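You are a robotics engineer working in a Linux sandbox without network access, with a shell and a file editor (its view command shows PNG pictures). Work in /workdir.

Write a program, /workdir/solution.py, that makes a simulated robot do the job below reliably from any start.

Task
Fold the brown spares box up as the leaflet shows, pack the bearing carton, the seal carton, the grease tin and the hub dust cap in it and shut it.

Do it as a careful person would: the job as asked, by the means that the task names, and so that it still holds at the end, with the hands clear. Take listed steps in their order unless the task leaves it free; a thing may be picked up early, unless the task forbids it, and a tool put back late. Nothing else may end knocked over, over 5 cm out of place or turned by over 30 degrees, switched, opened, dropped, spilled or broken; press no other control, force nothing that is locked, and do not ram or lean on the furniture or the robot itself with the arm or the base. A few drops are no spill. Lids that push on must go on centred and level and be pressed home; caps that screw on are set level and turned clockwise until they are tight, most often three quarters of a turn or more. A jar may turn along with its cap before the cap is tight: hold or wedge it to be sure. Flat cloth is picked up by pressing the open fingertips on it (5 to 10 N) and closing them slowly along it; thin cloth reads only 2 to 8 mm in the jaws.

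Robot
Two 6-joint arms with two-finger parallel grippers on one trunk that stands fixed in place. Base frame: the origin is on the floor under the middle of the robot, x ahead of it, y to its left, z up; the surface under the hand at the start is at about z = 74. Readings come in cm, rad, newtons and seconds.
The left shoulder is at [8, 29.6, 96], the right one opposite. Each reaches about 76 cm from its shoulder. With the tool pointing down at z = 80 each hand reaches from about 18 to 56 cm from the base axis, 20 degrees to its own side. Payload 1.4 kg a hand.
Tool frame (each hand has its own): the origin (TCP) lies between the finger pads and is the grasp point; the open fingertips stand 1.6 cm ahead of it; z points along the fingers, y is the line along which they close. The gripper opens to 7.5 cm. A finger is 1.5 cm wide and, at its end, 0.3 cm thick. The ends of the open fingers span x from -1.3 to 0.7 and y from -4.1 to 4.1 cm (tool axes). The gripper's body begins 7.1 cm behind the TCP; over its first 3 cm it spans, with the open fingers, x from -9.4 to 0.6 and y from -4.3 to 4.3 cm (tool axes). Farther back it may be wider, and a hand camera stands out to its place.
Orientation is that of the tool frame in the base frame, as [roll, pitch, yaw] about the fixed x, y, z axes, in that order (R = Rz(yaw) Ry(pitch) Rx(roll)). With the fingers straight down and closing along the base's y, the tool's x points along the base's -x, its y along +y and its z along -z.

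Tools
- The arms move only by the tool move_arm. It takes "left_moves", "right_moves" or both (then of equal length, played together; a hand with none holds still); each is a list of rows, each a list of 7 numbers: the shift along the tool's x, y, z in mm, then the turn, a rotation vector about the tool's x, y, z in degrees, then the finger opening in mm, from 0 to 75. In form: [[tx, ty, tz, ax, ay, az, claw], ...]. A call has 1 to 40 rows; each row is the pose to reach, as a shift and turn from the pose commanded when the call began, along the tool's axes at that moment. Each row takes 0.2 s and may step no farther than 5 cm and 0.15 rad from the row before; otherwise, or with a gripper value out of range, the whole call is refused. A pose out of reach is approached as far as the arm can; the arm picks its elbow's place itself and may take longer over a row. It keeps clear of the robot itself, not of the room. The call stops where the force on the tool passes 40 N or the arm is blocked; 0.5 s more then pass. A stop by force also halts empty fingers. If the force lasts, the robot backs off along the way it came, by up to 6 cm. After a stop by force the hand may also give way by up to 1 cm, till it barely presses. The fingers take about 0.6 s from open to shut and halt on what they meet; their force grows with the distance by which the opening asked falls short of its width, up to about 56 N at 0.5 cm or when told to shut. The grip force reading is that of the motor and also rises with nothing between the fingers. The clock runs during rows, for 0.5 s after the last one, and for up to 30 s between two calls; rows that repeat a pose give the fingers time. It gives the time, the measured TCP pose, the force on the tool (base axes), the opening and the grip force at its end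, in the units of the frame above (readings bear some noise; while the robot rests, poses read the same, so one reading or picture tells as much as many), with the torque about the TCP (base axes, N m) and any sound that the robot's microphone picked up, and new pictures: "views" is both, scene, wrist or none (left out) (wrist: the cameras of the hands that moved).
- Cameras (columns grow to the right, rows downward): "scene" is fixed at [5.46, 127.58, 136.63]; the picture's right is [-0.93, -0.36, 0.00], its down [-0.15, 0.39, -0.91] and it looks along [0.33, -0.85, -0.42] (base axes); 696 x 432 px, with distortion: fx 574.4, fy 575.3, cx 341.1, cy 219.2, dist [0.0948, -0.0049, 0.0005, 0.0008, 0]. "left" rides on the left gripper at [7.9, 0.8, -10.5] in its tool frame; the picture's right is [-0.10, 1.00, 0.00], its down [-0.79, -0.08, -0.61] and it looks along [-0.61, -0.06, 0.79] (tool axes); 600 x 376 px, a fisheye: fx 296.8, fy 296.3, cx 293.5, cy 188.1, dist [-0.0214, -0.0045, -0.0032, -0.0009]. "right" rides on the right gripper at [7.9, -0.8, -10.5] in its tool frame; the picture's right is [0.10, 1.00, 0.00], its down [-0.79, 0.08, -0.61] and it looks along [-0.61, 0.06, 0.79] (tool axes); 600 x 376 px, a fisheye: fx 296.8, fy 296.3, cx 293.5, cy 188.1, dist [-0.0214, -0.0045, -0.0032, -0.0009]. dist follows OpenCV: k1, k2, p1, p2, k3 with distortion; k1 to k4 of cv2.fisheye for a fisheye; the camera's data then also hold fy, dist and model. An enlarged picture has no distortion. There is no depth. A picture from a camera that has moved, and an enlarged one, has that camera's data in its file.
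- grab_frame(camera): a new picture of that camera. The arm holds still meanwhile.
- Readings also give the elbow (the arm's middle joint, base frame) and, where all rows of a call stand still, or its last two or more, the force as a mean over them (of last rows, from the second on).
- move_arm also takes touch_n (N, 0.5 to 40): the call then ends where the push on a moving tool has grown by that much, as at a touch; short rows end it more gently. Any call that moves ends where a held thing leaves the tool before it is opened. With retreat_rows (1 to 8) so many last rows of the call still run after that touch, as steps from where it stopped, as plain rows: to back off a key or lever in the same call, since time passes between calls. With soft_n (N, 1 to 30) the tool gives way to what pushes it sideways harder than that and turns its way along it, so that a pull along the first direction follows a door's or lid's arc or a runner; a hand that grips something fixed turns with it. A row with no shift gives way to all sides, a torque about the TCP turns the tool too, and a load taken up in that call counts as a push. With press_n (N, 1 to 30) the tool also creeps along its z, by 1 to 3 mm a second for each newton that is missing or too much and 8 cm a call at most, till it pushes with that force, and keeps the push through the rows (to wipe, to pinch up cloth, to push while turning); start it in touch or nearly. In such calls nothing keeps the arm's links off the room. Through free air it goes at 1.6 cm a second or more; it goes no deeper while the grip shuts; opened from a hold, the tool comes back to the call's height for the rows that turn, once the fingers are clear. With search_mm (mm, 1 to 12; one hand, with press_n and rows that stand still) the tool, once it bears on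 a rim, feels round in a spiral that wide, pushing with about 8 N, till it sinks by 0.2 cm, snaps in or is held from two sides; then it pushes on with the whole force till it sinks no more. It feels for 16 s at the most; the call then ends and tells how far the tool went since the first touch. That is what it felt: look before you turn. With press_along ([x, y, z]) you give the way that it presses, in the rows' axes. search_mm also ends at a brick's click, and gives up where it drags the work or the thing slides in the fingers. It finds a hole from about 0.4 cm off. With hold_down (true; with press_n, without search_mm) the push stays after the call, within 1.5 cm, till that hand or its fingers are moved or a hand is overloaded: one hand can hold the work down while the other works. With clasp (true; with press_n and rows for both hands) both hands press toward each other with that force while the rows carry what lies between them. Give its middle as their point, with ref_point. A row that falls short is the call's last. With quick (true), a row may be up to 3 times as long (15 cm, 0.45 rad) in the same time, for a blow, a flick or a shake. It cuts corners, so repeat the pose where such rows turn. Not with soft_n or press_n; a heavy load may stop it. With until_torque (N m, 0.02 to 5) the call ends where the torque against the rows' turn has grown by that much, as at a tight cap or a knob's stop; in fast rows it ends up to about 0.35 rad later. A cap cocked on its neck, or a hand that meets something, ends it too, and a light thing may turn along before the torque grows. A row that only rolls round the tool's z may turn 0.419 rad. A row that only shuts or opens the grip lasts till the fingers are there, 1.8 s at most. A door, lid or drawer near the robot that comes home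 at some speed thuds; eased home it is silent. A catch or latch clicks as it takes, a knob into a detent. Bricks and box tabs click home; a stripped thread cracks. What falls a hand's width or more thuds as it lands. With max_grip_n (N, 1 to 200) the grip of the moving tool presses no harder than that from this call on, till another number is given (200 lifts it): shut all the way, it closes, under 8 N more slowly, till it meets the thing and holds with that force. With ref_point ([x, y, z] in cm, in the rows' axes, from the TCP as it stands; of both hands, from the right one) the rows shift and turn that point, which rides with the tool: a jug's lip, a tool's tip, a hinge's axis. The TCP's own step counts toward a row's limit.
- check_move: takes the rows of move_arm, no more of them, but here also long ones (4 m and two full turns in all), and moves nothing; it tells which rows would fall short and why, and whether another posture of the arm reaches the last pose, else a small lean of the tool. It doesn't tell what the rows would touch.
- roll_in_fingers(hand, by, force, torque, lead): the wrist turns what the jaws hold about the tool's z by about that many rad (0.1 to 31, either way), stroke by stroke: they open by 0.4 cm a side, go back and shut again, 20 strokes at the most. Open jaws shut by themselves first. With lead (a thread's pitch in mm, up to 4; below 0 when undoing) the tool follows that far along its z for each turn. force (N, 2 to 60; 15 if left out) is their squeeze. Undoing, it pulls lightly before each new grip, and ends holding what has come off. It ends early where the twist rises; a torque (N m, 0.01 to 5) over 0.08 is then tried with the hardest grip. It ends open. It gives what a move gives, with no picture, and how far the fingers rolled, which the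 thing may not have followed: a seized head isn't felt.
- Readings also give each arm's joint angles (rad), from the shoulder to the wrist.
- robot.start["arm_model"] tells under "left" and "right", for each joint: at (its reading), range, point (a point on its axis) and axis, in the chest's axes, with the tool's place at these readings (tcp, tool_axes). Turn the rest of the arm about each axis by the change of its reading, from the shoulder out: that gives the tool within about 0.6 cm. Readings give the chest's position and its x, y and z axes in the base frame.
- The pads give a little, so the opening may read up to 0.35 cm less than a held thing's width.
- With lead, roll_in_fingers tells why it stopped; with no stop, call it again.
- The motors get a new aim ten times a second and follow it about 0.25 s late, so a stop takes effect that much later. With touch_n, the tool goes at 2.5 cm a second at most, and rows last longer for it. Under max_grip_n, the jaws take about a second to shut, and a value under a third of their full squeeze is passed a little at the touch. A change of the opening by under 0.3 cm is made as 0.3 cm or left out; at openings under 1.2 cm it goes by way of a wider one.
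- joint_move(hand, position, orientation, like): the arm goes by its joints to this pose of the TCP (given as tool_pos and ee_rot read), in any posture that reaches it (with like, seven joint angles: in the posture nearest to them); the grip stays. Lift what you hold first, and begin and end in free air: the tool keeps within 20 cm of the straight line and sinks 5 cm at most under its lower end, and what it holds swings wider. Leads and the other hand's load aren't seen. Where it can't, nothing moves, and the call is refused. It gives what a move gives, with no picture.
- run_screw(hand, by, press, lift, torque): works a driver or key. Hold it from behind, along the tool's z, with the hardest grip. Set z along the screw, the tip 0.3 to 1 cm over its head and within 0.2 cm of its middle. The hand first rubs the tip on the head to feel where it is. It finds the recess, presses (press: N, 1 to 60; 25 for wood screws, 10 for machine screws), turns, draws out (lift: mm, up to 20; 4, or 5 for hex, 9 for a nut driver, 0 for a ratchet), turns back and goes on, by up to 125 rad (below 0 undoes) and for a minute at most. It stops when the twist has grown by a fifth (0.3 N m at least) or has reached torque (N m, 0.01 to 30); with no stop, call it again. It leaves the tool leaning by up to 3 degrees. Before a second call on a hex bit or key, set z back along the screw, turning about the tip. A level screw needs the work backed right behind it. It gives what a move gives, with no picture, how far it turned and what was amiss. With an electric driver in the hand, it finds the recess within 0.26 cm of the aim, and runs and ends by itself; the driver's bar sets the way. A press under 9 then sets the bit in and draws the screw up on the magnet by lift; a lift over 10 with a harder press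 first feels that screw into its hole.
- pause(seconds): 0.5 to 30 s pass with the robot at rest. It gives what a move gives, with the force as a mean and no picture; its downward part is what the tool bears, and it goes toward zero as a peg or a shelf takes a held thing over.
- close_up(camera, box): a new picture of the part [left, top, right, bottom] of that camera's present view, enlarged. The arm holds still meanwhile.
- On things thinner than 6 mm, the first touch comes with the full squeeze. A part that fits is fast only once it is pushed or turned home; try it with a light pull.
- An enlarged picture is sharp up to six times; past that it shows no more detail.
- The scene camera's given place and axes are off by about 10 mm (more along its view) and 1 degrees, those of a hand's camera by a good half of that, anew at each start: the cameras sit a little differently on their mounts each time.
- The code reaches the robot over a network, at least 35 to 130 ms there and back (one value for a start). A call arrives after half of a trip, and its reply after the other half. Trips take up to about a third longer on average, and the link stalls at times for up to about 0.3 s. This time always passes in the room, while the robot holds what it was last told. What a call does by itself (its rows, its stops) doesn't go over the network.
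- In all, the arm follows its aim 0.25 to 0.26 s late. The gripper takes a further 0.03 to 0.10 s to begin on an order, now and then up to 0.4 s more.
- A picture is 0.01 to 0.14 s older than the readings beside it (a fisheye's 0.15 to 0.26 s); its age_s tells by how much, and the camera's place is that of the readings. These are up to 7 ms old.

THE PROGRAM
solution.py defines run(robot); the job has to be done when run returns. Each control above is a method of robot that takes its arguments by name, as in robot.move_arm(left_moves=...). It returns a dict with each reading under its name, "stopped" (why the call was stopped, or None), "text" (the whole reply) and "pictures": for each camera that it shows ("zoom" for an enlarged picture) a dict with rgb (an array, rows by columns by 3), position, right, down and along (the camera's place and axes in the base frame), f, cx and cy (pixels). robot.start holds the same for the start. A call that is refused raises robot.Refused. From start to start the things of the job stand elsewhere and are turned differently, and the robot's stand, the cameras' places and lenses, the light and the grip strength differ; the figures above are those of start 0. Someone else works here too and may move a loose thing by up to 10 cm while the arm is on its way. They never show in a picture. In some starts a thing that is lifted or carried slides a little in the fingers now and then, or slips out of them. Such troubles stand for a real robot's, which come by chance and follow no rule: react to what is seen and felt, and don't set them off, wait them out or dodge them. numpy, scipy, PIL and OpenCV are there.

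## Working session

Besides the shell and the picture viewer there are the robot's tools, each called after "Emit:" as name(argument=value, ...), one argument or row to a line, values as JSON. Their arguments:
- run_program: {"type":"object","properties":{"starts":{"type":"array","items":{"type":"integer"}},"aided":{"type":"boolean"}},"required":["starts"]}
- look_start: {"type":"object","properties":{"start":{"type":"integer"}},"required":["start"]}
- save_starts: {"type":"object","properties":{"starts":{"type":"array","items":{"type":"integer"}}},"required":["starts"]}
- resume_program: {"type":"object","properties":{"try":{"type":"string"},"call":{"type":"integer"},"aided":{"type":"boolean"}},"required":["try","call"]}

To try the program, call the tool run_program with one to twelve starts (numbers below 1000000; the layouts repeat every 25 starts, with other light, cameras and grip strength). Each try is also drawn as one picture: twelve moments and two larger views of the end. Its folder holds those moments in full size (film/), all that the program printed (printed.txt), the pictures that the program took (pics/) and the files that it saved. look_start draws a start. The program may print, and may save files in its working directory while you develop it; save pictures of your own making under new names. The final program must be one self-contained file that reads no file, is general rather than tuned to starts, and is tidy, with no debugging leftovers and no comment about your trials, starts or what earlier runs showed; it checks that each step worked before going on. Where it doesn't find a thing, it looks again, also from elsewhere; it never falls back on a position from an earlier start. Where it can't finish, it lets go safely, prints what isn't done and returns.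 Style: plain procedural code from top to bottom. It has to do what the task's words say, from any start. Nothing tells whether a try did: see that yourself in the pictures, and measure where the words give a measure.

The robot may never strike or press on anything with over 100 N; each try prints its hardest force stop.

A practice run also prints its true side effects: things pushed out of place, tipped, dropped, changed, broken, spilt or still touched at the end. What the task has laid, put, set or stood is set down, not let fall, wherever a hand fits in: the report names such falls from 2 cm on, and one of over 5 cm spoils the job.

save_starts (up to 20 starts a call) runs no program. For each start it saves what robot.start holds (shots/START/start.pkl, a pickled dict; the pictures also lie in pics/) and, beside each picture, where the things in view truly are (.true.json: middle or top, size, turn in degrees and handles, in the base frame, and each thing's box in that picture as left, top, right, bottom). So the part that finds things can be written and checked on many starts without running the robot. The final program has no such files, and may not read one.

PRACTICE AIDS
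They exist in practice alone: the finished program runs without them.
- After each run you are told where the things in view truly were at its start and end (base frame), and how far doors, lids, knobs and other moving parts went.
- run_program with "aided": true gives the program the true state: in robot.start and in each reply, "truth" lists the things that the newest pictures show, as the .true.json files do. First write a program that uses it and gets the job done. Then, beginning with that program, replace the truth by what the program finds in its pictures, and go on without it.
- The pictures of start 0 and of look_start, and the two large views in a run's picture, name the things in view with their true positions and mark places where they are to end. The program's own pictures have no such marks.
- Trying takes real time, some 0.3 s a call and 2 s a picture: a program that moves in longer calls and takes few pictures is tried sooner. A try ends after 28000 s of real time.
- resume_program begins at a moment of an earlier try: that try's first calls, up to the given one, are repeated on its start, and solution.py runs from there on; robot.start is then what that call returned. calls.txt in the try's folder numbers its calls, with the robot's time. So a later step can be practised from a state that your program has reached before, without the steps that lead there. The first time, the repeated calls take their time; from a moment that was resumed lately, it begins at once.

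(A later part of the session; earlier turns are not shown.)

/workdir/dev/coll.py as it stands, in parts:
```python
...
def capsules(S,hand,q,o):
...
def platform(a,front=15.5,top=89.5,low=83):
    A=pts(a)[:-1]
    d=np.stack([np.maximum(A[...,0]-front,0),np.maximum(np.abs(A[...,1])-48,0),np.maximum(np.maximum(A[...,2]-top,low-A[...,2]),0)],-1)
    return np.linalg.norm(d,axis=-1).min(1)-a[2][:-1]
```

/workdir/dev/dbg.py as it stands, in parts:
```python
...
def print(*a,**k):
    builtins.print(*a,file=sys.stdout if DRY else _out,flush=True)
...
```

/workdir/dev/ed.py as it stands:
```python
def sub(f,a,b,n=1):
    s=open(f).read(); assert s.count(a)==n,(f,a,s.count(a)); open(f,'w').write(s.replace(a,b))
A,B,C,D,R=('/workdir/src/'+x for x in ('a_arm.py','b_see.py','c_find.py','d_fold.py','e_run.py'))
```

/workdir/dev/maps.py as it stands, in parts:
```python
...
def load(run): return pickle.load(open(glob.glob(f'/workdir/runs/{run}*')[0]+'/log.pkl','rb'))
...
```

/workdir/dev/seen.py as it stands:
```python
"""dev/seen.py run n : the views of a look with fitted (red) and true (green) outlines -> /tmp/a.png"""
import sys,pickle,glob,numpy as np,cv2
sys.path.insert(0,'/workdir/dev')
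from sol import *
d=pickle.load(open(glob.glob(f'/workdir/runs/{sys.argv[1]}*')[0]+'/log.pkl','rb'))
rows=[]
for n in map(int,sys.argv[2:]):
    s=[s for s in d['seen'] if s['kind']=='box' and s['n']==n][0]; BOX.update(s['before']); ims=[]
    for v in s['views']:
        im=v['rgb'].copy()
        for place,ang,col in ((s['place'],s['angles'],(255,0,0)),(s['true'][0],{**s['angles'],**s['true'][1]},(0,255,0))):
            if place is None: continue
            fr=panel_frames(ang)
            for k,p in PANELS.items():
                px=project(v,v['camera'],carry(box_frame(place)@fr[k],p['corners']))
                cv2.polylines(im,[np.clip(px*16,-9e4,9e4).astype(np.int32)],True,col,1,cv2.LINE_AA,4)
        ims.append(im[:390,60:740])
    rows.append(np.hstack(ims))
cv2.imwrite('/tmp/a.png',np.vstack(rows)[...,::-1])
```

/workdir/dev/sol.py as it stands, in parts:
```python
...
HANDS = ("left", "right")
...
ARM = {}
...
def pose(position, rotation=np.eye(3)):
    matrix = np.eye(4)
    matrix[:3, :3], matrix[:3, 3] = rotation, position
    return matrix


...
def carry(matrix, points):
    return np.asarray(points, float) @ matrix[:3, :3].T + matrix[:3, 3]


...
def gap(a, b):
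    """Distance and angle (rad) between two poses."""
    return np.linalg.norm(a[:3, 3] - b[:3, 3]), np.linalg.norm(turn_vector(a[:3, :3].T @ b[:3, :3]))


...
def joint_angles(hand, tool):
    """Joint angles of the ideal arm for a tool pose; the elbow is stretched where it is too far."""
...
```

```bash
cd /workdir && cat > /tmp/desync.py <<'E'
import sys,glob,pickle,numpy as np
sys.path.insert(0,'/workdir/dev')
from sol import *
run=sys.argv[1]
d=pickle.load(open(glob.glob(f'/workdir/runs/{run}*')[0]+'/log.pkl','rb')); ARM.update(d['ARM']); k=0
for e in d['log']:
    r=e['r']
    if e['name']!='move_arm': continue
    for h in HANDS:
        if e['args'].get(h+'_moves') and e['aim'][h][2,3]>86:
            T=pose(r[h+"_tool_pos"], Rotation.from_euler("xyz", r[h+"_ee_rot"]).as_matrix())
            dist,ang=gap(T,e['cmd'][h])
            if dist>3.5 or ang>0.12:
                k+=1
                if k<4: print(e['n'],h,round(dist,1),round(ang,2),r['stopped'],[l[:300] for l in r['text'].splitlines() if not l.startswith(('left_','right_','chest','time'))])
E
python3 /tmp/desync.py 060_start6; grep -n -B1 -A3 'cut short' runs/060_start6/out.txt | cut -c1-200 | head -20; python3 - <<'E'
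import pickle
d=pickle.load(open(f'/workdir/runs/060_start0/log.pkl','rb'))
for e in d['log']:
    if 'out of reach' in e['r'].get('text',''): print(e['n'],[l[:400] for l in e['r']['text'].splitlines() if not l.startswith(('left_','right_','chest','time'))])
E
```

```text
321 left 4.7 0.35 None ["left joints allow a turn about the tool's z of: [2.094, -2.269]"]
326 left 5.2 0.34 None ["left joints allow a turn about the tool's z of: [1.92, -2.269]"]
334 left 6.7 0.3 None ["left joints allow a turn about the tool's z of: [1.396, -2.793]"]
30-    check left [-0.  -0.  -0.1] gain 13
31:cut short: stopped in row 7 (left hand): the held thing left the tool; the commanded pose is now the measured one
32-    (140) pinched: box 42.5,2.5,43 nS=58 | l tip(8.3 4.0 0.5) F(0 0 0) o4.72
33-[147] t319 the near side wall: 42.7,2.8,44 err -0.2,0.0,0.6 sh 0.98 nFe=0(0) nBe=2(0) nS=24(25)
34-  way near side left [0, -1] 15 0 3.7
--
72-    check right [-0.2  0.2  0. ] gain 301
73:cut short: stopped in row 18 (right hand): the held thing left the tool; the commanded pose is now the measured one
74-    (312) pinched: box 40.4,-5.8,13 nFe=90 fFe=90 nBe=94 F=91 top=57 inn=122 | r tip(3.9 -9.0 1.8) F(1 -0 -5) o0.84
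75-  ~ 316 heard: click, click
76-    (317) cycle 7.5: box 40.5,-5.8,13 nFe=90 fFe=90 nBe=94 F=90 top=89 inn=91 | r tip(-6.2 -8.9 5.2) F(0 1 -25) o1.32
--
87-    check right [ 0.8 -0.4  1. ] gain 1418
88:cut short: stopped in row 28 (right hand): the arm was blocked; the commanded pose is now the measured one
89-    (362) hard: box 30.1,-18.0,-45 nBe=94 inn=91 fW=152 | r tip(-4.2 25.6 1.6) F(0 0 0) o0.2
90-[369] t866 the far lid wing: 31.1,-18.1,-47 err -0.1,-0.1,0.3 sh 0.97 fW=86(91)
91-  way near lid wing right [0, 1] 14 -3.5 6
353 ["left hand out of reach, approached as far as the arm can: row 1 (row 1: the arm can't take that pose from this posture; short by 0.0 cm and 0.087 rad)", "left joints allow a turn about the tool's z of: [1.396, -2.793]"]
```

```bash
cd /workdir && python3 - <<'E'
import pickle,sys
sys.path.insert(0,'/workdir/dev')
from sol import *
np.set_printoptions(precision=3,suppress=True,linewidth=200)
d=pickle.load(open(f'/workdir/runs/060_start6/log.pkl','rb')); ARM.update(d['ARM'])
for e in d['log']:
    r=e['r']
    if 296<=e['n']<=326 and e['args'].get('left_moves'):
        h='left';T=pose(r[h+"_tool_pos"], Rotation.from_euler("xyz", r[h+"_ee_rot"]).as_matrix())
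        print(e['n'],len(e['args']['left_moves']),np.round(gap(T,e['cmd'][h]),2),'cmd q',joint_angles(h,e['cmd'][h]),'q',np.delete(r['left_joint angles'],2),[l[:200] for l in r['text'].splitlines() if not l.startswith(('left','right','chest','time'))])
d=pickle.load(open(f'/workdir/runs/060_start0/log.pkl','rb'))
for e in d['log']:
    r=e['r']
    if 344<=e['n']<=354 and e['args'].get('left_moves'):
        h='left';T=pose(r[h+"_tool_pos"], Rotation.from_euler("xyz", r[h+"_ee_rot"]).as_matrix())
        print(e['n'],len(e['args']['left_moves']),np.round(gap(T,e['cmd'][h]),2),'cmd q',joint_angles(h,e['cmd'][h]),'q',np.delete(r['left_joint angles'],2))
        if e['n']==353: print(np.array(e['args']['left_moves']))
E
dev/L 060_start6 308 322 | cut -c1-160
```

```text
297 10 [0.84 0.02] cmd q [0.564 0.561 1.774 0.482 1.254 0.899] q [0.569 0.581 1.768 0.456 1.269 0.909] []
298 14 [0.73 0.02] cmd q [ 0.765 -0.086  1.818  1.047  1.589  0.064] q [ 0.752 -0.07   1.806  1.03   1.574  0.07 ] []
302 15 [0.32 0.01] cmd q [-0.358  0.047  1.731  1.39   1.586  0.039] q [-0.347  0.035  1.747  1.379  1.59   0.051] []
305 16 [0.88 0.02] cmd q [0.628 0.655 1.631 0.511 1.267 0.968] q [0.618 0.632 1.644 0.527 1.281 0.956] []
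306 5 [1.03 0.01] cmd q [0.629 0.8   1.722 0.298 1.269 0.969] q [0.621 0.78  1.712 0.323 1.278 0.962] []
307 8 [11.63  0.34] cmd q [0.629 0.944 1.794 0.393 1.45  0.928] q [0.621 0.808 1.726 0.293 1.29  0.958] []
320 10 [9.5  0.34] cmd q [0.56  0.558 1.78  0.481 1.252 0.894] q [0.497 0.426 1.787 0.297 1.068 0.946] []
321 14 [4.67 0.35] cmd q [ 0.761 -0.091  1.822  1.048  1.589  0.064] q [ 0.546 -0.363  1.986  0.85   1.349 -0.026] []
326 15 [5.23 0.34] cmd q [-0.358  0.047  1.731  1.39   1.586  0.039] q [-0.548  0.129  1.868  1.196  1.255 -0.154] []
346 16 [0.25 0.02] cmd q [ 0.808 -0.104  1.804  0.998  1.557 -0.01 ] q [ 0.787 -0.096  1.801  0.998  1.524 -0.026]
349 20 [0.97 0.02] cmd q [ 0.43   1.008  0.901  1.097  1.009 -1.41 ] q [ 0.44   1.005  0.881  1.101  1.009 -1.41 ]
351 9 [1.56 0.04] cmd q [ 0.483  1.07   1.007  0.908  1.03  -1.347] q [ 0.483  1.052  0.993  0.915  1.007 -1.36 ]
352 20 [3.11 0.1 ] cmd q [ 0.053  0.252  2.472 -0.029  1.223 -0.65 ] q [ 0.066  0.25   2.433 -0.07   1.189 -0.667]
353 5 [6.15 0.05] cmd q [-0.012  0.008  2.448  0.226  1.174 -0.737] q [ 0.07   0.244  2.431 -0.068  1.187 -0.667]
[[  0.     -0.      0.     -0.      0.     -0.     30.   ]
 [ -8.382  -1.012 -19.113   0.562  -1.476   1.606  30.   ]
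 [ -8.728  -0.72  -31.719   0.499  -1.46    1.631  30.   ]
 [-13.665   2.971 -45.202   0.013  -1.934   1.915  30.   ]
 [-16.707   5.275 -58.647  -0.324  -2.203   2.107  30.   ]]
354 6 [2.57 0.02] cmd q [ 0.007  0.061  2.452  0.117  1.15  -0.73 ] q [-0.021  0.068  2.553  0.003  1.147 -0.745]
308 t730 r 12 tip 4.2 -10.2 4.7 aim 4.0 -10.4 5.2 rot 0 -1 -1 F -6 -4 -3 o 5.04 q 0.01 0.93 1.51 1.02 0.66 -0.40 
309 t735 r 18 tip 3.9 -8.5 2.3 aim 4.0 -8.5 3.3 rot 0 -0 -0 F 1 -0 0 o 2.04 q 0.25 0.74 1.69 0.73 1.19 -0.02 stopped in row 18 (right hand): the held thing left
310 t737 r 7 tip 3.9 -8.4 2.0 aim 4.0 -8.3 2.7 rot -1 1 -0 F 6 -2 6 o 2.04 q 0.37 0.73 1.68 0.74 1.46 0.10 
311 t739 r 7 tip 3.9 -9.0 1.8 aim 4.0 -8.8 2.4 rot -1 0 0 F 6 -2 7 o 0.84 q 0.40 0.74 1.67 0.76 1.55 0.13 
313 t741 r 5 tip 3.7 -8.7 1.1 aim 4.0 -8.8 1.6 rot 0 1 0 F 6 -1 3 o 1.4 q 0.38 0.92 1.41 1.00 1.50 0.11 
314 t744 r 11 tip 4.3 -9.0 0.9 aim 4.0 -8.8 1.1 rot -0 -1 -0 F 5 1 25 o 1.16 q 0.37 1.09 1.16 1.25 1.49 0.09 
315 t746 r 6 tip 4.3 -9.1 0.9 aim 4.0 -8.8 1.1 rot -0 -1 -1 F 5 1 26 o 0.92 q 0.37 1.09 1.16 1.25 1.50 0.08 
316 t748 r 6 tip 4.3 -9.1 0.7 aim 4.0 -8.8 1.1 rot -0 -1 -1 F 0 1 23 o 1.32 q 0.37 1.10 1.15 1.26 1.49 0.08 
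318 t749 r 4 tip 4.1 -9.1 1.1 aim 4.0 -8.8 1.1 rot 0 -1 -1 F -4 2 2 o 1.32 q 0.37 1.09 1.14 1.26 1.49 0.08 
319 t751 r 7 tip 3.8 -9.2 9.7 aim 4.0 -8.8 10.1 rot 0 0 -0 F -1 -0 -3 o 3.0 q 0.36 0.95 1.04 1.49 1.49 0.08 
320 t754 l 10 tip -1.9 2.8 16.8 aim 1.5 5.8 7.6 rot -19 4 -1 F -7 -5 -0 o 0.0 q 0.50 0.43 1.79 0.30 1.07 0.95 
321 t757 l 14 tip 6.8 19.3 28.8 aim 8.5 17.4 24.6 rot -19 5 -0 F -4 -2 2 o 0.0 q 0.55 -0.36 1.99 0.85 1.35 -0.03 
```

```bash
cd /workdir
cat dev/zc; python3 - <<'E'
import pickle
for run,a,b in (('060_start1',286,316),('060_start6',296,313),('060_start0',300,345)):
    d=pickle.load(open(f'/workdir/runs/{run}/log.pkl','rb')); print(run)
    for e in d['log']:
        r=e['r']
        if a<=e['n']<=b:
            if r.get('stopped'): print(e['n'],r['stopped'][:70])
            t={x['name'][17:]:x.get('now') for x in r.get('truth') or [] if x['name'].startswith('brown spares box ') and any(k in x['name'] for k in('side','front','top','inner')) and 'inside' not in x['name']}
            if t: print(e['n'],e['args'].get('camera'),t)
E
```

```text
#!/usr/bin/env python3
# dev/zc cols first last [halfwidth cm] [x y z box frame] : crops of scene pictures round the box, last run
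import sys,glob,os,pickle,numpy as np,cv2
sys.path.insert(0,'/workdir/dev')
from sol import *
a=sys.argv[1:]
d=max(glob.glob('/workdir/runs/*'),key=os.path.getmtime)
L=pickle.load(open(d+'/log.pkl','rb'))['log']
cols=int(a[0]); r=float(a[3]) if len(a)>3 else 20; at=[float(v) for v in a[4:7]] if len(a)>4 else [0,0,4]
ims=[]; W=1320//cols
for e in L:
    if not(int(a[1])<=e['n']<=int(a[2])): continue
    p=(e['r'].get('pictures') or {}).get('scene')
    if p is None: continue
    P=carry(on_table(*e['box']['place']),at); C=e['cams']['scene']
    u,v=project(p,C,P); s=p['f']*r/np.linalg.norm(P-C[:3,3])
    k=W/(2*s); M=np.array([[k,0,W/2-k*u],[0,k,W*.375-k*v]])
    im=cv2.warpAffine(p['rgb'],M,(W,int(W*.75)),flags=cv2.INTER_CUBIC); cv2.putText(im,str(e['n']),(3,14),0,0.5,(255,255,0),1); ims.append(im)
h,w=ims[0].shape[:2]; rows=(len(ims)+cols-1)//cols
o=np.zeros((h*rows,w*cols,3),np.uint8)
for k,i in enumerate(ims): o[h*(k//cols):h*(k//cols)+h,w*(k%cols):w*(k%cols)+w]=i
cv2.imwrite('/tmp/a.png',o[...,::-1]); print(len(ims),o.shape)
060_start1
286 None {'inner wall': 95.9, 'wall top': 4.7, 'front wall': -0.0, 'right front ear': 79.6, 'left front ear': 80.1, 'left side': 86.9, 'right side': 87.0}
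287 None {'inner wall': 95.9, 'wall top': 4.7, 'front wall': -0.0, 'left side': 86.9, 'right front ear': 79.6, 'left front ear': 80.1, 'right side': 87.0}
288 None {'inner wall': 95.6, 'wall top': 4.8, 'front wall': -0.0, 'right front ear': 79.6, 'left side': 86.9, 'left front ear': 80.1, 'right side': 87.0}
289 None {'inner wall': 75.5, 'wall top': 4.8, 'front wall': 21.9, 'left side': 86.9, 'right front ear': 79.6, 'left front ear': 80.1, 'right side': 87.0}
290 None {'inner wall': 18.2, 'wall top': -2.2, 'left side': 83.2, 'front wall': 88.6, 'right front ear': 89.4, 'left front ear': 89.4, 'right side': 83.4}
291 scene {'inner wall': 18.2, 'wall top': -2.2, 'left side': 83.2, 'front wall': 88.6, 'right front ear': 89.4, 'left front ear': 89.4, 'right side': 83.4}
292 None {'left side': 83.2, 'inner wall': 52.1, 'wall top': 0.8, 'right side': 83.4, 'front wall': 42.4, 'right front ear': 79.7, 'left front ear': 80.2}
293 None {'inner wall': 52.1, 'wall top': 0.8, 'left side': 83.2, 'front wall': 42.3, 'right front ear': 79.7, 'left front ear': 80.2, 'right side': 83.4}
294 None {'inner wall': 52.1, 'wall top': 0.8, 'front wall': 42.3, 'right front ear': 79.7, 'left front ear': 80.2, 'right side': 83.4, 'left side': 83.2}
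295 left {'inner wall': 52.1, 'wall top': 0.8, 'front wall': 42.3, 'right front ear': 79.7, 'left front ear': 80.2, 'right side': 83.4, 'left side': 83.2}
296 None {'left side': 83.2, 'left front ear': 80.2, 'inner wall': 52.1, 'wall top': 0.8, 'front wall': 42.3}
297 right {'left side': 83.2, 'left front ear': 80.2, 'inner wall': 52.1, 'wall top': 0.8, 'front wall': 42.3}
298 None {'left side': 83.2, 'left front ear': 80.2, 'inner wall': 52.1, 'wall top': 0.8, 'front wall': 42.3, 'right front ear': 79.7}
299 None {'inner wall': 52.1, 'wall top': 0.8, 'left front ear': 80.2, 'front wall': 42.3, 'right front ear': 79.7, 'left side': 83.2, 'right side': 83.4}
300 right {'inner wall': 52.1, 'wall top': 0.8, 'left front ear': 80.2, 'front wall': 42.3, 'right front ear': 79.7, 'left side': 83.2, 'right side': 83.4}
301 None {'inner wall': 52.1, 'left side': 83.2, 'wall top': 0.8, 'right side': 83.4, 'left front ear': 80.2, 'front wall': 42.3, 'right front ear': 79.7}
302 None {'left side': 83.2, 'inner wall': 52.1, 'right side': 83.4, 'wall top': 0.8, 'left front ear': 80.2, 'front wall': 42.3, 'right front ear': 79.7}
303 None {'left side': 83.2, 'inner wall': 52.1, 'right side': 83.4, 'wall top': 0.8, 'left front ear': 80.2, 'front wall': 42.3, 'right front ear': 79.7}
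304 None {'left front ear': 87.6, 'wall top': 3.1, 'front wall': 80.2, 'inner wall': 65.4, 'left side': 81.7, 'right front ear': 87.7, 'right side': 81.9}
305 stopped in row 18 (right hand): the held thing left the tool; the comm
305 None {'left front ear': 90.7, 'wall top': 11.8, 'inner wall': 112.4, 'front wall': 90.5, 'left side': 83.0, 'right front ear': 90.7, 'right side': 83.0}
306 None {'left front ear': 90.8, 'wall top': 18.0, 'inner wall': 114.4, 'front wall': 90.5, 'left side': 83.9, 'right front ear': 90.8, 'right side': 83.9}
307 None {'left front ear': 89.6, 'wall top': 25.5, 'inner wall': 119.9, 'front wall': 89.7, 'left side': 85.3, 'right front ear': 89.6, 'right side': 85.3}
308 scene {'left front ear': 89.6, 'wall top': 25.9, 'inner wall': 120.0, 'front wall': 89.7, 'left side': 85.4, 'right front ear': 89.6, 'right side': 85.4}
309 None {'inner wall': 69.5, 'left side': 86.4, 'wall top': 9.4, 'left front ear': 84.4, 'right side': 86.4, 'front wall': 50.8, 'right front ear': 84.4}
310 None {'inner wall': 69.5, 'wall top': 9.4, 'left front ear': 84.4, 'front wall': 50.8, 'right front ear': 84.4, 'left side': 86.4, 'right side': 86.4}
311 None {'inner wall': 69.5, 'wall top': 9.4, 'left front ear': 84.4, 'front wall': 50.8, 'right front ear': 84.4, 'left side': 86.4, 'right side': 86.4}
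312 left {'inner wall': 69.5, 'wall top': 9.4, 'left front ear': 84.4, 'front wall': 50.8, 'right front ear': 84.4, 'left side': 86.4, 'right side': 86.4}
313 None {'inner wall': 69.5, 'wall top': 9.4, 'left front ear': 84.4, 'front wall': 50.8, 'right front ear': 84.4, 'left side': 86.4, 'right side': 86.4}
314 None {'left side': 86.4, 'inner wall': 69.5, 'left front ear': 84.4, 'wall top': 9.4, 'front wall': 50.8, 'right front ear': 84.4}
315 right {'left side': 86.4, 'inner wall': 69.5, 'left front ear': 84.4, 'wall top': 9.4, 'front wall': 50.8, 'right front ear': 84.4}
316 None {'left side': 86.4, 'inner wall': 69.5, 'left front ear': 84.4, 'wall top': 9.4, 'front wall': 50.8, 'right front ear': 84.4}
060_start6
296 None {'inner wall': 68.6, 'left side': 86.5, 'wall top': 12.8, 'left front ear': 84.4, 'right side': 86.5, 'front wall': 50.7, 'right front ear': 84.4}
297 None {'inner wall': 68.6, 'wall top': 12.8, 'left front ear': 84.4, 'front wall': 50.7, 'left side': 86.5, 'right side': 86.5, 'right front ear': 84.4}
298 None {'inner wall': 68.6, 'wall top': 12.8, 'left front ear': 84.4, 'front wall': 50.7, 'right front ear': 84.4, 'left side': 86.5, 'right side': 86.5}
299 left {'inner wall': 68.6, 'wall top': 12.8, 'left front ear': 84.4, 'front wall': 50.7, 'right front ear': 84.4, 'left side': 86.5, 'right side': 86.5}
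300 None {'inner wall': 68.6, 'left front ear': 84.4, 'left side': 86.5, 'wall top': 12.8, 'front wall': 50.7, 'right front ear': 84.4}
301 right {'inner wall': 68.6, 'left front ear': 84.4, 'left side': 86.5, 'wall top': 12.8, 'front wall': 50.7, 'right front ear': 84.4}
302 None {'inner wall': 68.6, 'left front ear': 84.4, 'left side': 86.5, 'wall top': 12.8, 'front wall': 50.7, 'right front ear': 84.4, 'right side': 86.5}
303 None {'inner wall': 68.6, 'wall top': 12.8, 'left front ear': 84.4, 'front wall': 50.7, 'right front ear': 84.4, 'left side': 86.5, 'right side': 86.5}
304 right {'inner wall': 68.6, 'wall top': 12.8, 'left front ear': 84.4, 'front wall': 50.7, 'right front ear': 84.4, 'left side': 86.5, 'right side': 86.5}
305 None {'left side': 86.5, 'inner wall': 68.6, 'wall top': 12.8, 'right side': 86.5, 'left front ear': 84.4, 'front wall': 50.7, 'right front ear': 84.4}
306 None {'left side': 86.5, 'inner wall': 68.6, 'right side': 86.5, 'wall top': 12.8, 'left front ear': 84.4, 'front wall': 50.7, 'right front ear': 84.4}
307 None {'left side': 86.5, 'inner wall': 68.6, 'right side': 86.5, 'wall top': 12.8, 'left front ear': 84.4, 'front wall': 50.7, 'right front ear': 84.4}
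308 None {'left front ear': 87.4, 'wall top': 14.5, 'inner wall': 77.9, 'front wall': 73.2, 'left side': 85.6, 'right front ear': 87.4, 'right side': 85.6}
309 stopped in row 18 (right hand): the held thing left the tool; the comm
309 None {'left front ear': 89.9, 'inner wall': 130.8, 'front wall': 90.4, 'wall top': 27.6, 'left side': 89.0, 'right front ear': 89.9, 'right side': 89.0}
310 None {'left front ear': 89.9, 'inner wall': 130.5, 'front wall': 90.4, 'wall top': 29.4, 'left side': 89.1, 'right front ear': 89.9, 'right side': 89.1}
311 None {'left front ear': 90.0, 'inner wall': 122.3, 'front wall': 90.6, 'wall top': 57.0, 'left side': 89.4, 'right front ear': 90.0, 'right side': 89.4}
312 scene {'left front ear': 90.0, 'inner wall': 122.3, 'front wall': 90.6, 'wall top': 57.0, 'left side': 89.4, 'right front ear': 90.0, 'right side': 89.4}
313 None {'left front ear': 89.9, 'front wall': 90.3, 'inner wall': 121.4, 'wall top': 51.6, 'left side': 89.4, 'right front ear': 89.9, 'right side': 89.4}
060_start0
300 None {'inner wall': 22.1, 'wall top': 0.5, 'front wall': 0.0, 'left front ear': 80.0, 'right front ear': 80.2, 'left side': 86.9, 'right side': 87.3}
301 None {'left side': 86.9, 'right side': 87.3, 'left front ear': 80.0, 'right front ear': 80.2, 'front wall': 0.0}
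302 left {'left side': 86.9, 'right side': 87.3, 'left front ear': 80.0, 'right front ear': 80.2, 'front wall': 0.0}
303 None {'right side': 87.3, 'right front ear': 80.2, 'front wall': 0.0}
304 right {'right side': 87.3, 'right front ear': 80.2, 'front wall': 0.0}
305 None {'right side': 87.3, 'right front ear': 80.2, 'front wall': 0.0, 'left front ear': 80.0, 'wall top': 0.5}
306 None {'inner wall': 22.1, 'wall top': 0.5, 'front wall': 0.0, 'left front ear': 80.0, 'right front ear': 80.2, 'left side': 86.9, 'right side': 87.3}
307 left {'inner wall': 22.1, 'wall top': 0.5, 'front wall': 0.0, 'left front ear': 80.0, 'right front ear': 80.2, 'left side': 86.9, 'right side': 87.3}
308 None {'inner wall': 22.0, 'wall top': 0.5, 'front wall': -0.0, 'left front ear': 79.9, 'right front ear': 80.1, 'left side': 86.9, 'right side': 87.3}
309 None {'inner wall': 26.1, 'wall top': 0.3, 'front wall': -0.1, 'left front ear': 79.8, 'right front ear': 80.1, 'left side': 86.9, 'right side': 87.3}
310 None {'inner wall': 57.2, 'wall top': 7.3, 'front wall': -0.1, 'left front ear': 79.8, 'right front ear': 80.0, 'left side': 86.9, 'right side': 87.3}
311 None {'inner wall': 112.1, 'front wall': -0.1, 'wall top': 6.9, 'left front ear': 79.8, 'right front ear': 80.0, 'left side': 86.9, 'right side': 87.3}
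312 None {'inner wall': 95.2, 'wall top': 4.2, 'front wall': -0.1, 'left front ear': 79.8, 'right front ear': 80.0, 'left side': 86.9, 'right side': 87.3}
313 None {'inner wall': 95.0, 'wall top': 4.1, 'front wall': -0.0, 'left front ear': 79.8, 'right front ear': 80.0, 'right side': 87.3, 'left side': 86.9}
314 None {'inner wall': 95.0, 'wall top': 4.1, 'front wall': -0.0, 'left front ear': 79.8, 'right side': 87.3, 'right front ear': 80.0, 'left side': 86.9}
315 None {'inner wall': 95.0, 'wall top': 4.1, 'front wall': -0.0, 'left front ear': 79.8, 'right side': 87.3, 'right front ear': 80.0, 'left side': 86.9}
316 None {'inner wall': 77.5, 'wall top': 4.1, 'front wall': 19.4, 'left front ear': 79.8, 'right side': 87.3, 'right front ear': 80.0, 'left side': 86.9}
317 None {'inner wall': 17.4, 'wall top': -2.2, 'right side': 83.5, 'front wall': 89.1, 'left front ear': 89.5, 'right front ear': 89.5, 'left side': 83.3}
318 scene {'inner wall': 17.4, 'wall top': -2.2, 'right side': 83.5, 'front wall': 89.1, 'left front ear': 89.5, 'right front ear': 89.5, 'left side': 83.3}
319 None {'inner wall': 51.2, 'right side': 83.5, 'wall top': 1.2, 'left side': 83.3, 'left front ear': 80.0, 'front wall': 42.6, 'right front ear': 80.2}
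320 None {'inner wall': 51.2, 'wall top': 1.2, 'front wall': 42.6, 'left front ear': 80.0, 'right side': 83.5, 'right front ear': 80.2, 'left side': 83.3}
321 None {'inner wall': 51.2, 'wall top': 1.2, 'front wall': 42.6, 'left front ear': 80.0, 'right front ear': 80.2, 'left side': 83.3, 'right side': 83.5}
322 right {'inner wall': 51.2, 'wall top': 1.2, 'front wall': 42.6, 'left front ear': 80.0, 'right front ear': 80.2, 'left side': 83.3, 'right side': 83.5}
323 None {'right side': 83.5, 'right front ear': 80.2, 'inner wall': 51.2, 'wall top': 1.2, 'front wall': 42.6}
324 left {'right side': 83.5, 'right front ear': 80.2, 'inner wall': 51.2, 'wall top': 1.2, 'front wall': 42.6}
325 None {'right side': 83.5, 'right front ear': 80.2, 'inner wall': 51.2, 'wall top': 1.2, 'front wall': 42.6, 'left front ear': 80.0}
326 None {'inner wall': 51.2, 'wall top': 1.2, 'right front ear': 80.2, 'front wall': 42.6, 'left front ear': 80.0, 'right side': 83.5, 'left side': 83.3}
327 left {'inner wall': 51.2, 'wall top': 1.2, 'right front ear': 80.2, 'front wall': 42.6, 'left front ear': 80.0, 'right side': 83.5, 'left side': 83.3}
328 None {'inner wall': 51.2, 'right side': 83.5, 'wall top': 1.2, 'left side': 83.3, 'right front ear': 80.2, 'front wall': 42.6, 'left front ear': 80.0}
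329 None {'right side': 83.5, 'inner wall': 51.2, 'left side': 83.3, 'wall top': 1.2, 'right front ear': 80.2, 'front wall': 42.6, 'left front ear': 80.0}
330 None {'right side': 83.5, 'inner wall': 51.2, 'left side': 83.3, 'wall top': 1.2, 'right front ear': 80.2, 'front wall': 42.6, 'left front ear': 80.0}
331 None {'right front ear': 89.5, 'wall top': 2.6, 'front wall': 89.7, 'inner wall': 59.3, 'right side': 81.9, 'left front ear': 89.5, 'left side': 81.9}
332 None {'right front ear': 89.5, 'wall top': 17.5, 'inner wall': 116.0, 'front wall': 89.7, 'right side': 83.8, 'left front ear': 89.5, 'left side': 83.8}
333 None {'right front ear': 89.6, 'inner wall': 123.4, 'front wall': 90.0, 'wall top': 25.2, 'right side': 85.7, 'left front ear': 89.6, 'left side': 85.7}
334 None {'right front ear': 90.0, 'inner wall': 123.2, 'front wall': 90.6, 'wall top': 56.0, 'right side': 87.4, 'left front ear': 90.0, 'left side': 87.4}
335 scene {'right front ear': 90.0, 'inner wall': 123.0, 'front wall': 90.6, 'wall top': 56.2, 'right side': 87.4, 'left front ear': 90.0, 'left side': 87.4}
336 None {'right front ear': 89.9, 'front wall': 90.5, 'inner wall': 121.5, 'wall top': 53.5, 'right side': 87.7, 'left front ear': 89.9, 'left side': 87.7}
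337 None {'right front ear': 89.6, 'front wall': 89.8, 'inner wall': 107.6, 'wall top': 69.7, 'right side': 88.3, 'left front ear': 89.6, 'left side': 88.3}
338 None {'right front ear': 89.6, 'front wall': 90.0, 'inner wall': 110.2, 'wall top': 69.9, 'right side': 88.3, 'left front ear': 89.6, 'left side': 88.3}
339 None {'right front ear': 90.0, 'front wall': 90.5, 'inner wall': 95.9, 'wall top': 83.3, 'right side': 89.0, 'left front ear': 90.0, 'left side': 89.0}
340 scene {'right front ear': 90.0, 'front wall': 90.5, 'inner wall': 95.9, 'wall top': 83.3, 'right side': 89.0, 'left front ear': 90.0, 'left side': 89.0}
341 None {'right front ear': 89.7, 'front wall': 90.2, 'inner wall': 95.8, 'wall top': 83.3, 'right side': 89.0, 'left front ear': 89.7, 'left side': 89.0}
342 None {'wall top': 83.1, 'right side': 89.0, 'right front ear': 89.6, 'inner wall': 96.1, 'front wall': 89.5, 'left side': 89.0, 'left front ear': 89.6}
343 None {'wall top': 83.1, 'right front ear': 89.6, 'inner wall': 96.1, 'front wall': 89.5, 'right side': 89.0, 'left front ear': 89.6, 'left side': 89.0}
344 None {'wall top': 83.1, 'right front ear': 89.6, 'inner wall': 96.1, 'front wall': 89.5, 'left front ear': 89.6, 'right side': 89.0, 'left side': 89.0}
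345 right {'wall top': 83.1, 'right front ear': 89.6, 'inner wall': 96.1, 'front wall': 89.5, 'left front ear': 89.6, 'right side': 89.0, 'left side': 89.0}
```

```bash
cd /workdir
dev/L 060_start0 349 355 base | cut -c1-140; python3 - <<'E'
import pickle,sys
sys.path.insert(0,'/workdir/dev')
import sol,coll
from sol import *
np.set_printoptions(precision=2,suppress=True,linewidth=200)
d=pickle.load(open(f'/workdir/runs/060_start0/log.pkl','rb')); ARM.update(d['ARM'])
for e in d['log']:
    if e['n'] in (352,):
        h='left'; q=joint_angles(h,e['cmd'][h]); a=coll.capsules(vars(sol),h,q,0); p=coll.platform(a)
        print({coll.NAMES[k]:round(float(p[a[3]==k].min()),1) for k in set(a[3])})
        print(carry(e['tool'][h],[[8.3,0,-11.5],[-4.4,0,-16.6],[0,0,1.6]]), e['r']['left_wrist_force'],e['r']['left_torque'])
        print([ (x['name'][16:],x['centre']) for x in e['r']['truth'] if 'front' in x['name'] or x['name']=='brown spares box'])
E
```

```text
349 t838 l 20 tip 49.6 2.9 82.7 aim 49.6 3.4 82.5 rot -1 -0 -1 F -13 4 -1 o 3.47 q 0.44 1.00 0.88 1.10 1.01 -1.41 
351 t841 l 9 tip 48.9 0.9 77.8 aim 49.1 1.7 77.4 rot -1 -0 -1 F -11 6 2 o 0.2 q 0.48 1.05 0.99 0.92 1.01 -1.36 
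352 t845 l 20 tip 38.6 23.4 78.2 aim 36.3 24.2 77.4 rot -1 -4 -1 F 2 -1 10 o 0.2 q 0.07 0.25 2.43 -0.07 1.19 -0.67 
353 t847 l 5 tip 38.6 23.3 78.3 aim 34.6 26.0 81.8 rot -1 -4 -1 F -0 -0 -0 o 2.99 q 0.07 0.24 2.43 -0.07 1.19 -0.67 
354 t849 l 6 tip 35.2 26.0 79.9 aim 37.0 25.0 81.6 rot -0 -1 1 F 5 -2 -2 o 4.49 q -0.02 0.07 2.55 0.00 1.15 -0.74 
355 t850 l 5 tip 34.9 25.9 84.9 aim 37.0 25.0 86.6 rot -0 -1 0 F 1 -1 -4 o 4.49 q -0.02 -0.10 2.46 0.26 1.15 -0.74 Traceback (most recent call last):
  File "<stdin>", line 10, in <module>
IndexError: boolean index did not match indexed array along axis 0; size of axis is 11 but size of corresponding boolean axis is 12
```

```bash
cd /workdir && f(){ grep -vE '^    check|^  survey|^  grip|^cut short|^  ear|^left|^right|^time' runs/060_start$1/out.txt | sed 's/ sh 0\.9[0-9]//' | cut -c1-150; }; f 0 | sed -n '/near side wall/,/far lid wing/p' | grep -v "ear:" | head -48
```

```text
[104] t235 the near side wall: 42.1,-1.2,140 err 0.0,-0.1,-0.4 nFe=2(0) nBe=6(0) nS=2(0)
  slide left (0, -17.7) 1
  slide right (-10.4, 26) 1
[114] t258 the near side wall: 42.0,-2.5,136 err -0.1,-0.2,-0.7 nFe=2(0) nBe=6(0) nS=4(0)
  way near side right [0, -1] 0 -4 5.8
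    (126) pinched: box 43.5,-2.7,136 nS=14 | r tip(8.3 4.0 0.1) F(-0 -0 -11) o4.73
[132] t296 the near side wall: 42.2,-2.4,136 err 0.1,0.0,-0.0 nFe=3(0) nBe=6(0) nS=12(14)
  way near side right [0, -1] 15 0 3.2
    (142) hard: box 47.5,-8.6,131 tilt 8 nS=8 | r tip(5.0 1.0 -0.3) F(-6 -0 -20) o0.0
[149] t340 the near side wall: 41.7,-3.4,147 err -2.4,1.8,7.0 nFe=-2(0) nBe=-12(0) nS=66(16)
  way near side left [0, -1] 0 4 6
Trying again: the left hand missed the card.
[159] t365 the near side wall: 44.3,-5.2,140 err 0.1,-0.0,-0.5 nFe=0(0) nBe=1(0) nS=16(16)
  slide left (0, -17.7) 1
  slide right (-10.4, 26) 1
[169] t388 the near side wall: 42.7,-4.1,137 err -0.1,-0.1,-0.6 nFe=2(0) nBe=6(0) nS=16(16)
  way near side right [0, -1] 8 0 6
    (181) pinched: box 43.9,-3.9,137 nS=76 | r tip(8.6 0.0 0.1) F(-1 -0 -11) o4.66
[186] t424 the near side wall: 42.4,-3.6,137 err 0.2,-0.1,-1.1 nFe=2(0) nBe=3(0) nS=34(36)
  way near side right [0, -1] 15 0 3.6
    (195) hard: box 43.6,-4.0,137 nFe=-32 nBe=-33 nS=149 | r tip(5.3 0.1 1.1) F(-7 -0 -21) o0.2
[201] t464 the near side wall: 41.9,-4.0,138 err 0.1,-0.1,-0.4 nFe=-16(-15) nBe=-16(-15) nS=86(88)
  way far side right [0, -1] 0 -4 6
    (213) pinched: box 43.2,-4.1,138 fS=59 | r tip(-8.2 4.0 0.1) F(-0 -0 -12) o4.73
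[220] t502 the far side wall: 42.1,-3.9,138 err 0.2,0.0,-0.4 fFe=0(0) fBe=4(0) fS=29(27)
  way far side right [0, -1] 15 -4 3.8
    (229) hard: box 42.7,-3.9,140 fFe=-37 fBe=-38 fS=150 | r tip(-5.1 3.9 0.9) F(5 -0 -22) o0.2
[235] t542 the far side wall: 42.1,-4.6,138 err 0.0,-0.2,-0.8 fFe=-16(-18) fBe=-20(-18) fS=90(89)
  way near side left [0, 1] 0 0 6
  way far side right [0, -1] 15 -4 6
[245] t567 lifting the inner wall: 40.5,4.0,165 err 0.2,0.1,-0.5 inn=-3(0)
  way wall top left [-1, 0] 8 -2 6
    (257) pinched: box 41.6,4.0,165 top=10 inn=52 | l tip(1.6 -14.2 0.0) F(0 0 -12) o5.07
[262] t602 lifting the inner wall: 40.4,4.1,165 err 0.1,-0.1,-0.5 inn=20(22)
[288] t686 the ears: 40.7,4.1,165 err 0.2,-0.1,0.2 nFe=80(80) fFe=80(80) nBe=90(94) fBe=-20(-18)
[304] t734 the ears: 40.7,4.1,165 err 0.1,-0.1,-0.8 nFe=80(80) fFe=79(80) nBe=90(94) fBe=87(93)
    (318) front up: box 41.7,3.7,164 nFe=90 fFe=90 nBe=94 fBe=93 fS=83 F=89 inn=17 | l tip(-0.8 -8.0 9.5) F(1 2 3) o0.24
[324] t778 the front wall: 40.5,3.6,165 err 0.1,-0.2,0.3 F=40(43) inn=56(51)
    (335) pinched: box 41.7,3.7,164 nFe=90 fFe=90 nBe=94 fBe=93 F=91 top=56 inn=123 | l tip(4.0 -9.0 2.2) F(0 0 -9) o0.82
  ~ 339 heard: click, click
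    (340) cycle 7.5: box 41.7,3.7,164 nFe=90 fFe=90 nBe=94 fBe=93 F=90 top=83 inn=96 | l tip(-6.3 -8.5 4.9) F(0 -0 -25) o1.29
[347] t829 the front wall: 40.7,4.0,165 err 0.3,0.2,0.2 F=92(90) inn=96(96)
  way near side left [0, 1] -15 4 4.2
  way far side left [0, 1] 30 0 6
l
Trying again: a move was cut short: out of reach.
[360] t860 the far lid wing: 32.6,17.7,-136 err 0.3,0.1,-0.2 fW=0(0)
```

```bash
cd /workdir && python3 - <<'E'
import pickle,sys
sys.path.insert(0,'/workdir/dev')
import sol,coll
from sol import *
np.set_printoptions(precision=2,suppress=True,linewidth=200)
d=pickle.load(open(f'/workdir/runs/060_start0/log.pkl','rb')); ARM.update(d['ARM'])
for e in d['log']:
    if e['n'] in (351,352,353):
        h='left'; r=e['r']; print(e['n'],r['time_s'],r['left_wrist_force'],r['left_torque'],r['right_tool_pos'],r['left_elbow'],[l[:200] for l in r['text'].splitlines() if not l.startswith(('left_','right_','chest','time'))])
        print(carry(e['tool'][h],[[8.3,0,-11.5],[-4.4,0,-16.6],[0,0,1.6]]).tolist())
        print([ (x['name'][16:],x['centre'],x.get('yaw'),x.get('tilt'),x.get('now')) for x in e['r']['truth'] if 'side' in x['name'] or x['name']=='brown spares box'])
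    if e['n']==352: print(np.array(e['args']['left_moves'])[-5:])
E
dev/L 060_start0 118 128 | cut -c1-130
```

```text
351 840.6 [-11.4, 5.5, 2.1] [-0.02, 0.03, 0.04] [29.0, -38.75, 99.27] [28.1, 18.4, 109.1] ["left joints allow a turn about the tool's z of: [0.698, -1.047]"]
[[52.73003806734096, 14.253398181869834, 84.68010655605656], [50.476133105405104, 6.354462058594615, 95.62664575997754], [48.86624707116166, 0.9115035740179458, 77.78337055916523]]
118 t268 r 3 tip 10.9 4.2 1.1 aim 10.9 4.0 0.9 rot 0 0 -0 F 1 -1 3 o 7.28 q 0.91 0.93 1.33 0.86 1.62 0.13 
119 t270 r 10 tip 11.1 4.0 -0.2 aim 10.9 4.0 0.2 rot -0 -1 -0 F -0 -3 23 o 7.28 q 0.89 0.94 1.36 0.81 1.57 0.12 
120 t272 r 6 tip 11.0 4.0 -0.1 aim 10.6 4.0 0.2 rot -0 -1 -0 F 1 -3 21 o 6.73 q 0.89 0.94 1.36 0.81 1.57 0.11 
121 t274 r 2 tip 10.7 4.1 0.1 aim 10.6 4.0 0.5 rot -0 0 -0 F 10 -3 21 o 6.7 q 0.85 0.93 1.37 0.80 1.49 0.07 
122 t276 r 3 tip 10.5 4.1 0.5 aim 10.5 4.0 1.0 rot -0 1 -0 F 10 3 20 o 6.66 q 0.79 0.92 1.38 0.80 1.36 0.02 
123 t277 r 6 tip 10.5 4.1 1.0 aim 10.3 4.0 1.5 rot 1 1 0 F 7 -1 24 o 6.22 q 0.73 0.95 1.34 0.84 1.20 -0.06 
124 t279 r 7 tip 10.3 4.1 1.6 aim 9.9 4.0 2.4 rot 0 0 1 F 6 4 18 o 4.73 q 0.61 1.06 1.23 0.97 0.86 -0.24 
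125 t281 r 7 tip 9.9 4.0 2.1 aim 10.2 4.0 2.5 rot -0 1 0 F 3 7 16 o 4.73 q 0.53 1.24 1.02 1.21 0.62 -0.46 
127 t284 r 9 tip 10.6 4.0 1.4 aim 11.1 4.0 1.6 rot -0 1 0 F -4 -6 9 o 4.42 q 0.68 0.98 1.32 0.86 1.03 -0.13 
128 t286 r 8 tip 12.6 4.3 4.7 aim 12.2 4.0 5.0 rot 1 -1 1 F -0 0 -3 o 5.92 q 0.84 0.85 1.33 0.93 1.34 0.04 Traceback (most recent call last):
  File "<stdin>", line 11, in <module>
KeyError: 'centre'
```

```bash
cd /workdir && cat > /tmp/pin.py <<'E'
import sys,glob,pickle,numpy as np,re
for run in sorted(glob.glob('/workdir/runs/060*')):
    d=pickle.load(open(run+'/log.pkl','rb')); L=d['log']
    for i,e in enumerate(L):
        a=e['args']
        if a.get('max_grip_n')==20 and len(a.get('left_moves') or a.get('right_moves'))==6 and 35<(a.get('left_moves') or a.get('right_moves'))[-1][-1]<55:
            h='left' if 'left_moves' in a else 'right'; ask=a[h+'_moves'][-1][-1]; s=''
            seq=[x for x in L[i+1:i+8] if x['name']=='move_arm' and x['args'].get(h+'_moves') and abs(x['args'][h+'_moves'][-1][-1]-ask)<.01][:5]
            def ang(x,x0):
                t0={t['name']:t.get('now') for t in x0['r']['truth']}
                return max([t['now']-t0[t['name']] for t in x['r']['truth'] if t.get('now') is not None and t0.get(t['name']) is not None]+[0])
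            print(run[-6:],e['n'],round(ask),' | '.join(f"{x['r'][h+'_opening']-ask/10:.2f} {x['r'][h+'_finger_force']:.0f}N {ang(x,e):.0f}" for x in [e]+seq))
E
python3 /tmp/pin.py
```

```text
start0 120 46 2.13 16N 0 | 2.10 17N 7 | 2.06 16N 16 | 1.62 11N 28 | 0.13 0N 14 | 0.13 0N 14
start0 175 46 1.55 14N 0 | 1.32 12N 6 | 0.53 12N 15 | 0.23 15N 23 | 0.13 10N 42 | 0.06 6N 60
start0 207 46 1.69 17N 0 | 1.66 17N 6 | 1.62 16N 15 | 0.74 10N 25 | 0.33 16N 42 | 0.13 14N 58
start0 251 51 1.80 16N 0 | 1.76 16N 3 | 1.49 14N 9 | 0.51 10N 13 | 0.17 10N 35 | 0.00 2N 52
start0 376 38 1.61 11N 0 | 1.44 16N 6 | 0.79 12N 14 | 0.22 13N 22 | 0.22 16N 42 | 0.18 15N 59
start0 420 38 1.88 16N 0 | 1.81 16N 6 | 1.71 16N 15 | 1.24 11N 26 | 0.25 16N 42 | 0.18 12N 58
start0 463 38 2.07 16N 0 | 2.03 17N 8 | 1.96 16N 18 | 1.22 10N 29 | 0.26 16N 44 | 0.16 13N 60
start1 137 46 1.84 16N 0 | 1.81 17N 6 | 1.69 13N 15 | 0.71 11N 24 | 0.29 16N 42 | 0.22 15N 58
start1 180 46 1.73 16N 0 | 1.70 17N 6 | 1.64 16N 15 | 0.38 14N 24 | 0.31 18N 42 | 0.23 16N 59
start1 223 51 1.31 17N 0 | 1.29 16N 4 | 1.23 17N 9 | 0.29 18N 15 | 0.17 9N 36 | -0.02 0N 23
start2 148 46 1.03 11N 0 | 0.50 19N 5 | 0.44 18N 11 | 0.33 16N 20 | 0.27 17N 40 | 0.19 13N 58
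start2 181 46 1.87 18N 0 | 1.84 18N 7 | 1.78 19N 16 | 0.33 20N 23 | 0.33 20N 42 | 0.24 16N 59
start2 224 51 1.59 16N 0 | 0.53 12N 5 | 0.28 15N 11 | 0.25 13N 17 | 0.11 6N 38 | 0.00 1N 55
start2 353 38 0.85 10N 0 | 0.26 11N 4 | 0.26 11N 11 | 0.26 16N 20 | 0.26 16N 41 | 0.20 13N 58
start2 386 38 1.24 20N 0 | 1.04 20N 5 | 0.99 18N 13 | 0.34 17N 22 | 0.26 18N 42 | 0.15 13N 59
start2 431 38 2.23 18N 0 | 2.20 16N 8 | 2.11 18N 19 | 0.74 9N 28 | 0.27 20N 44 | 0.21 15N 61
start4 121 46 1.99 19N 0 | 1.95 17N 6 | 1.90 18N 16 | 0.80 12N 26 | 0.31 19N 42 | 0.15 16N 58
start4 154 46 1.92 16N 0 | 1.90 19N 6 | 1.83 16N 15 | 0.49 10N 22 | 0.31 20N 40 | 0.24 16N 57
start4 197 51 1.45 18N 0 | 1.43 17N 3 | 0.82 14N 9 | 0.38 14N 13 | 0.11 8N 35 | -0.01 3N 53
start4 309 38 1.34 16N 0 | 1.14 19N 5 | 1.10 17N 13 | 0.36 12N 22 | 0.27 17N 42 | 0.18 13N 58
start4 343 38 1.77 18N 0 | 1.73 17N 6 | 1.68 19N 16 | 0.81 14N 26 | 0.24 15N 43 | 0.18 12N 60
start4 386 38 2.34 17N 0 | 2.32 16N 7 | 2.25 16N 18 | 0.96 4N 26 | 0.25 19N 42 | 0.20 16N 58
start5 183 46 2.37 16N 0 | 2.32 17N 7 | 2.26 16N 17 | 2.09 17N 30 | 0.16 0N 21 | 0.19 0N 21
start5 226 46 1.95 16N 0 | 1.95 16N 6 | 1.87 16N 16 | 1.50 13N 26 | 0.27 17N 44 | 0.22 16N 60
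start5 269 51 1.68 17N 0 | 1.65 16N 4 | 1.48 15N 9 | 0.95 12N 14 | 0.14 10N 36 | 0.00 3N 53
start5 381 38 1.91 16N 0 | 1.88 17N 7 | 1.80 16N 17 | 1.18 11N 28 | 0.26 16N 43 | 0.20 14N 60
start5 415 38 1.97 17N 0 | 1.94 17N 6 | 1.88 16N 16 | 1.55 13N 29 | 0.09 0N 18 | 0.12 0N 16
start5 458 38 2.25 16N 0 | 2.23 16N 6 | 2.14 17N 18 | 1.64 13N 30 | 0.24 12N 45 | 0.21 16N 61
start6 134 46 1.60 19N 0 | 1.56 18N 5 | 1.52 19N 14 | 0.48 3N 23 | 0.32 20N 40 | 0.12 6N 58
start6 168 46 1.60 16N 0 | 1.32 19N 6 | 1.28 17N 14 | 0.32 16N 22 | 0.32 20N 41 | 0.12 5N 58
start6 211 51 1.45 18N 0 | 1.41 17N 4 | 1.01 13N 9 | 0.29 16N 17 | 0.09 12N 39 | -0.03 5N 57
start6 341 38 0.49 11N 0 | 0.17 11N 3 | 0.17 11N 10 | 0.17 12N 19 | 0.17 12N 40 | 0.17 11N 57
start6 375 38 1.41 13N 0 | 1.17 16N 5 | 0.69 16N 13 | 0.37 17N 22 | 0.13 13N 43 | 0.13 13N 59
start6 418 38 0.23 0N 0 | -0.05 1N -0
start6 430 38 -0.05 0N 0 | -0.01 1N -0
start6 452 38 -0.05 0N 0 | -0.01 1N 0
start6 464 38 0.07 0N 0 | 0.07 1N 0
start6 486 38 0.23 0N 0 | -0.05 2N 0
start6 498 38 -0.05 0N 0 | -0.05 1N 0
start6 520 38 0.07 1N 0 | 0.07 1N 0
start6 532 38 -0.01 0N 0 | -0.01 1N -0
start7 135 46 2.08 17N 0 | 2.06 16N 7 | 1.98 16N 16 | 1.09 12N 27 | 0.24 14N 43 | 0.24 13N 59
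start7 178 46 1.74 16N 0 | 1.72 17N 6 | 1.67 15N 14 | 1.09 11N 25 | 0.29 16N 42 | 0.24 16N 59
start7 221 51 1.46 16N 0 | 1.43 16N 3 | 1.35 16N 8 | 0.86 12N 14 | 0.16 8N 35 | -0.13 0N 21
start7 333 38 2.02 16N 0 | 1.97 16N 7 | 1.89 15N 16 | 1.21 11N 27 | 0.25 16N 43 | 0.17 12N 60
start7 367 38 1.89 16N 0 | 1.86 16N 6 | 1.81 16N 16 | 1.27 12N 27 | 0.25 16N 43 | 0.17 13N 59
start7 410 38 2.31 16N 0 | 2.26 16N 7 | 2.18 16N 18 | 1.66 11N 30 | 0.23 10N 44 | 0.18 16N 60
```

```bash
cd /workdir
f(){ grep -vE '^    check|^left|^right|^time' runs/060_start$1/out.txt | sed 's/ sh 0\.9[0-9]//' | cut -c1-150; }; f 7 | sed -n '/pack seal/,$p'; f 5 | grep -B7 -A3 'slipped'; f 5 | tail -14
```

```text
[462] pack seal carton
[464] seal carton 50.0,42.9 err 0.4,-0.1,-1 score 1.49 q 0.99
  grip seal carton 3.0 -1 12
[467] seal carton 49.9,42.9 err 0.3,-0.1,-1 score 0.00 q 0.96
cut short: stopped in row 1 (left hand): the held thing left the tool; the commanded pose is now the measured one
Trying again: the seal carton slipped out of the fingers.
[479] t1129 pack seal carton: 38.5,2.9,-157 err -0.2,0.6,0.0 
  survey seal carton [49.2 42.4] 1.47 next 0.76
  survey grease tin [ 40.4 -40.8] 1.11 next 0.49
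  survey hub dust cap [ 51.2 -42.8] 0.57 next 0.40
Not finished: the hub dust cap was not found.
    (499) end: box 40.0,2.3,-157 nBe=94 |
calls 499 t 1166 cpu 48
  park seal carton 3.7 [51 35]
[104] park bearing carton
[106] bearing carton 27.9,3.8 err -0.2,-0.4,2 score 1.49 q 0.97
  grip bearing carton 3.0 -40 12
[109] bearing carton 28.0,3.8 err -0.1,-0.4,2 score 0.00 q 0.76
  park bearing carton 3.2 [40 42]
cut short: stopped in row 1 (left hand): the held thing left the tool; the commanded pose is now the measured one
Trying again: the bearing carton slipped out of the fingers.
[121] t256 park bearing carton: 46.6,-1.5,-169 err 0.1,-0.0,-0.1 
  survey bearing carton [28.   4.4] 1.32 next 1.00
  survey seal carton [50.4 34.8] 1.36 next 1.00
[539] pack hub dust cap
[541] hub dust cap 32.7,-46.9 err 0.1,0.0,0 score 1.12 q 0.96
  grip hub dust cap 3.0 0 12
[544] hub dust cap 32.5,-46.7 err -0.0,0.2,0 score 0.00 q 0.80
[557] t1336 pack hub dust cap: 40.6,2.5,-156 err 0.1,-0.2,-0.2 B=24(24) lid=23(22) flap=54(53) fW=91(82) nW=86(99)
Trying again: the right hand is at the end of its reach.
the right hand is at the end of its reach
the right hand is at the end of its reach
  route right spare -2.8 ends 3.7 13.7
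Not finished: the right arm found no free way.
the right hand is at the end of its reach
the right hand is at the end of its reach
    (568) end: box 41.5,2.9,-155 nBe=94 top=80 fW=82 nW=99 |
calls 568 t 1365 cpu 54
```

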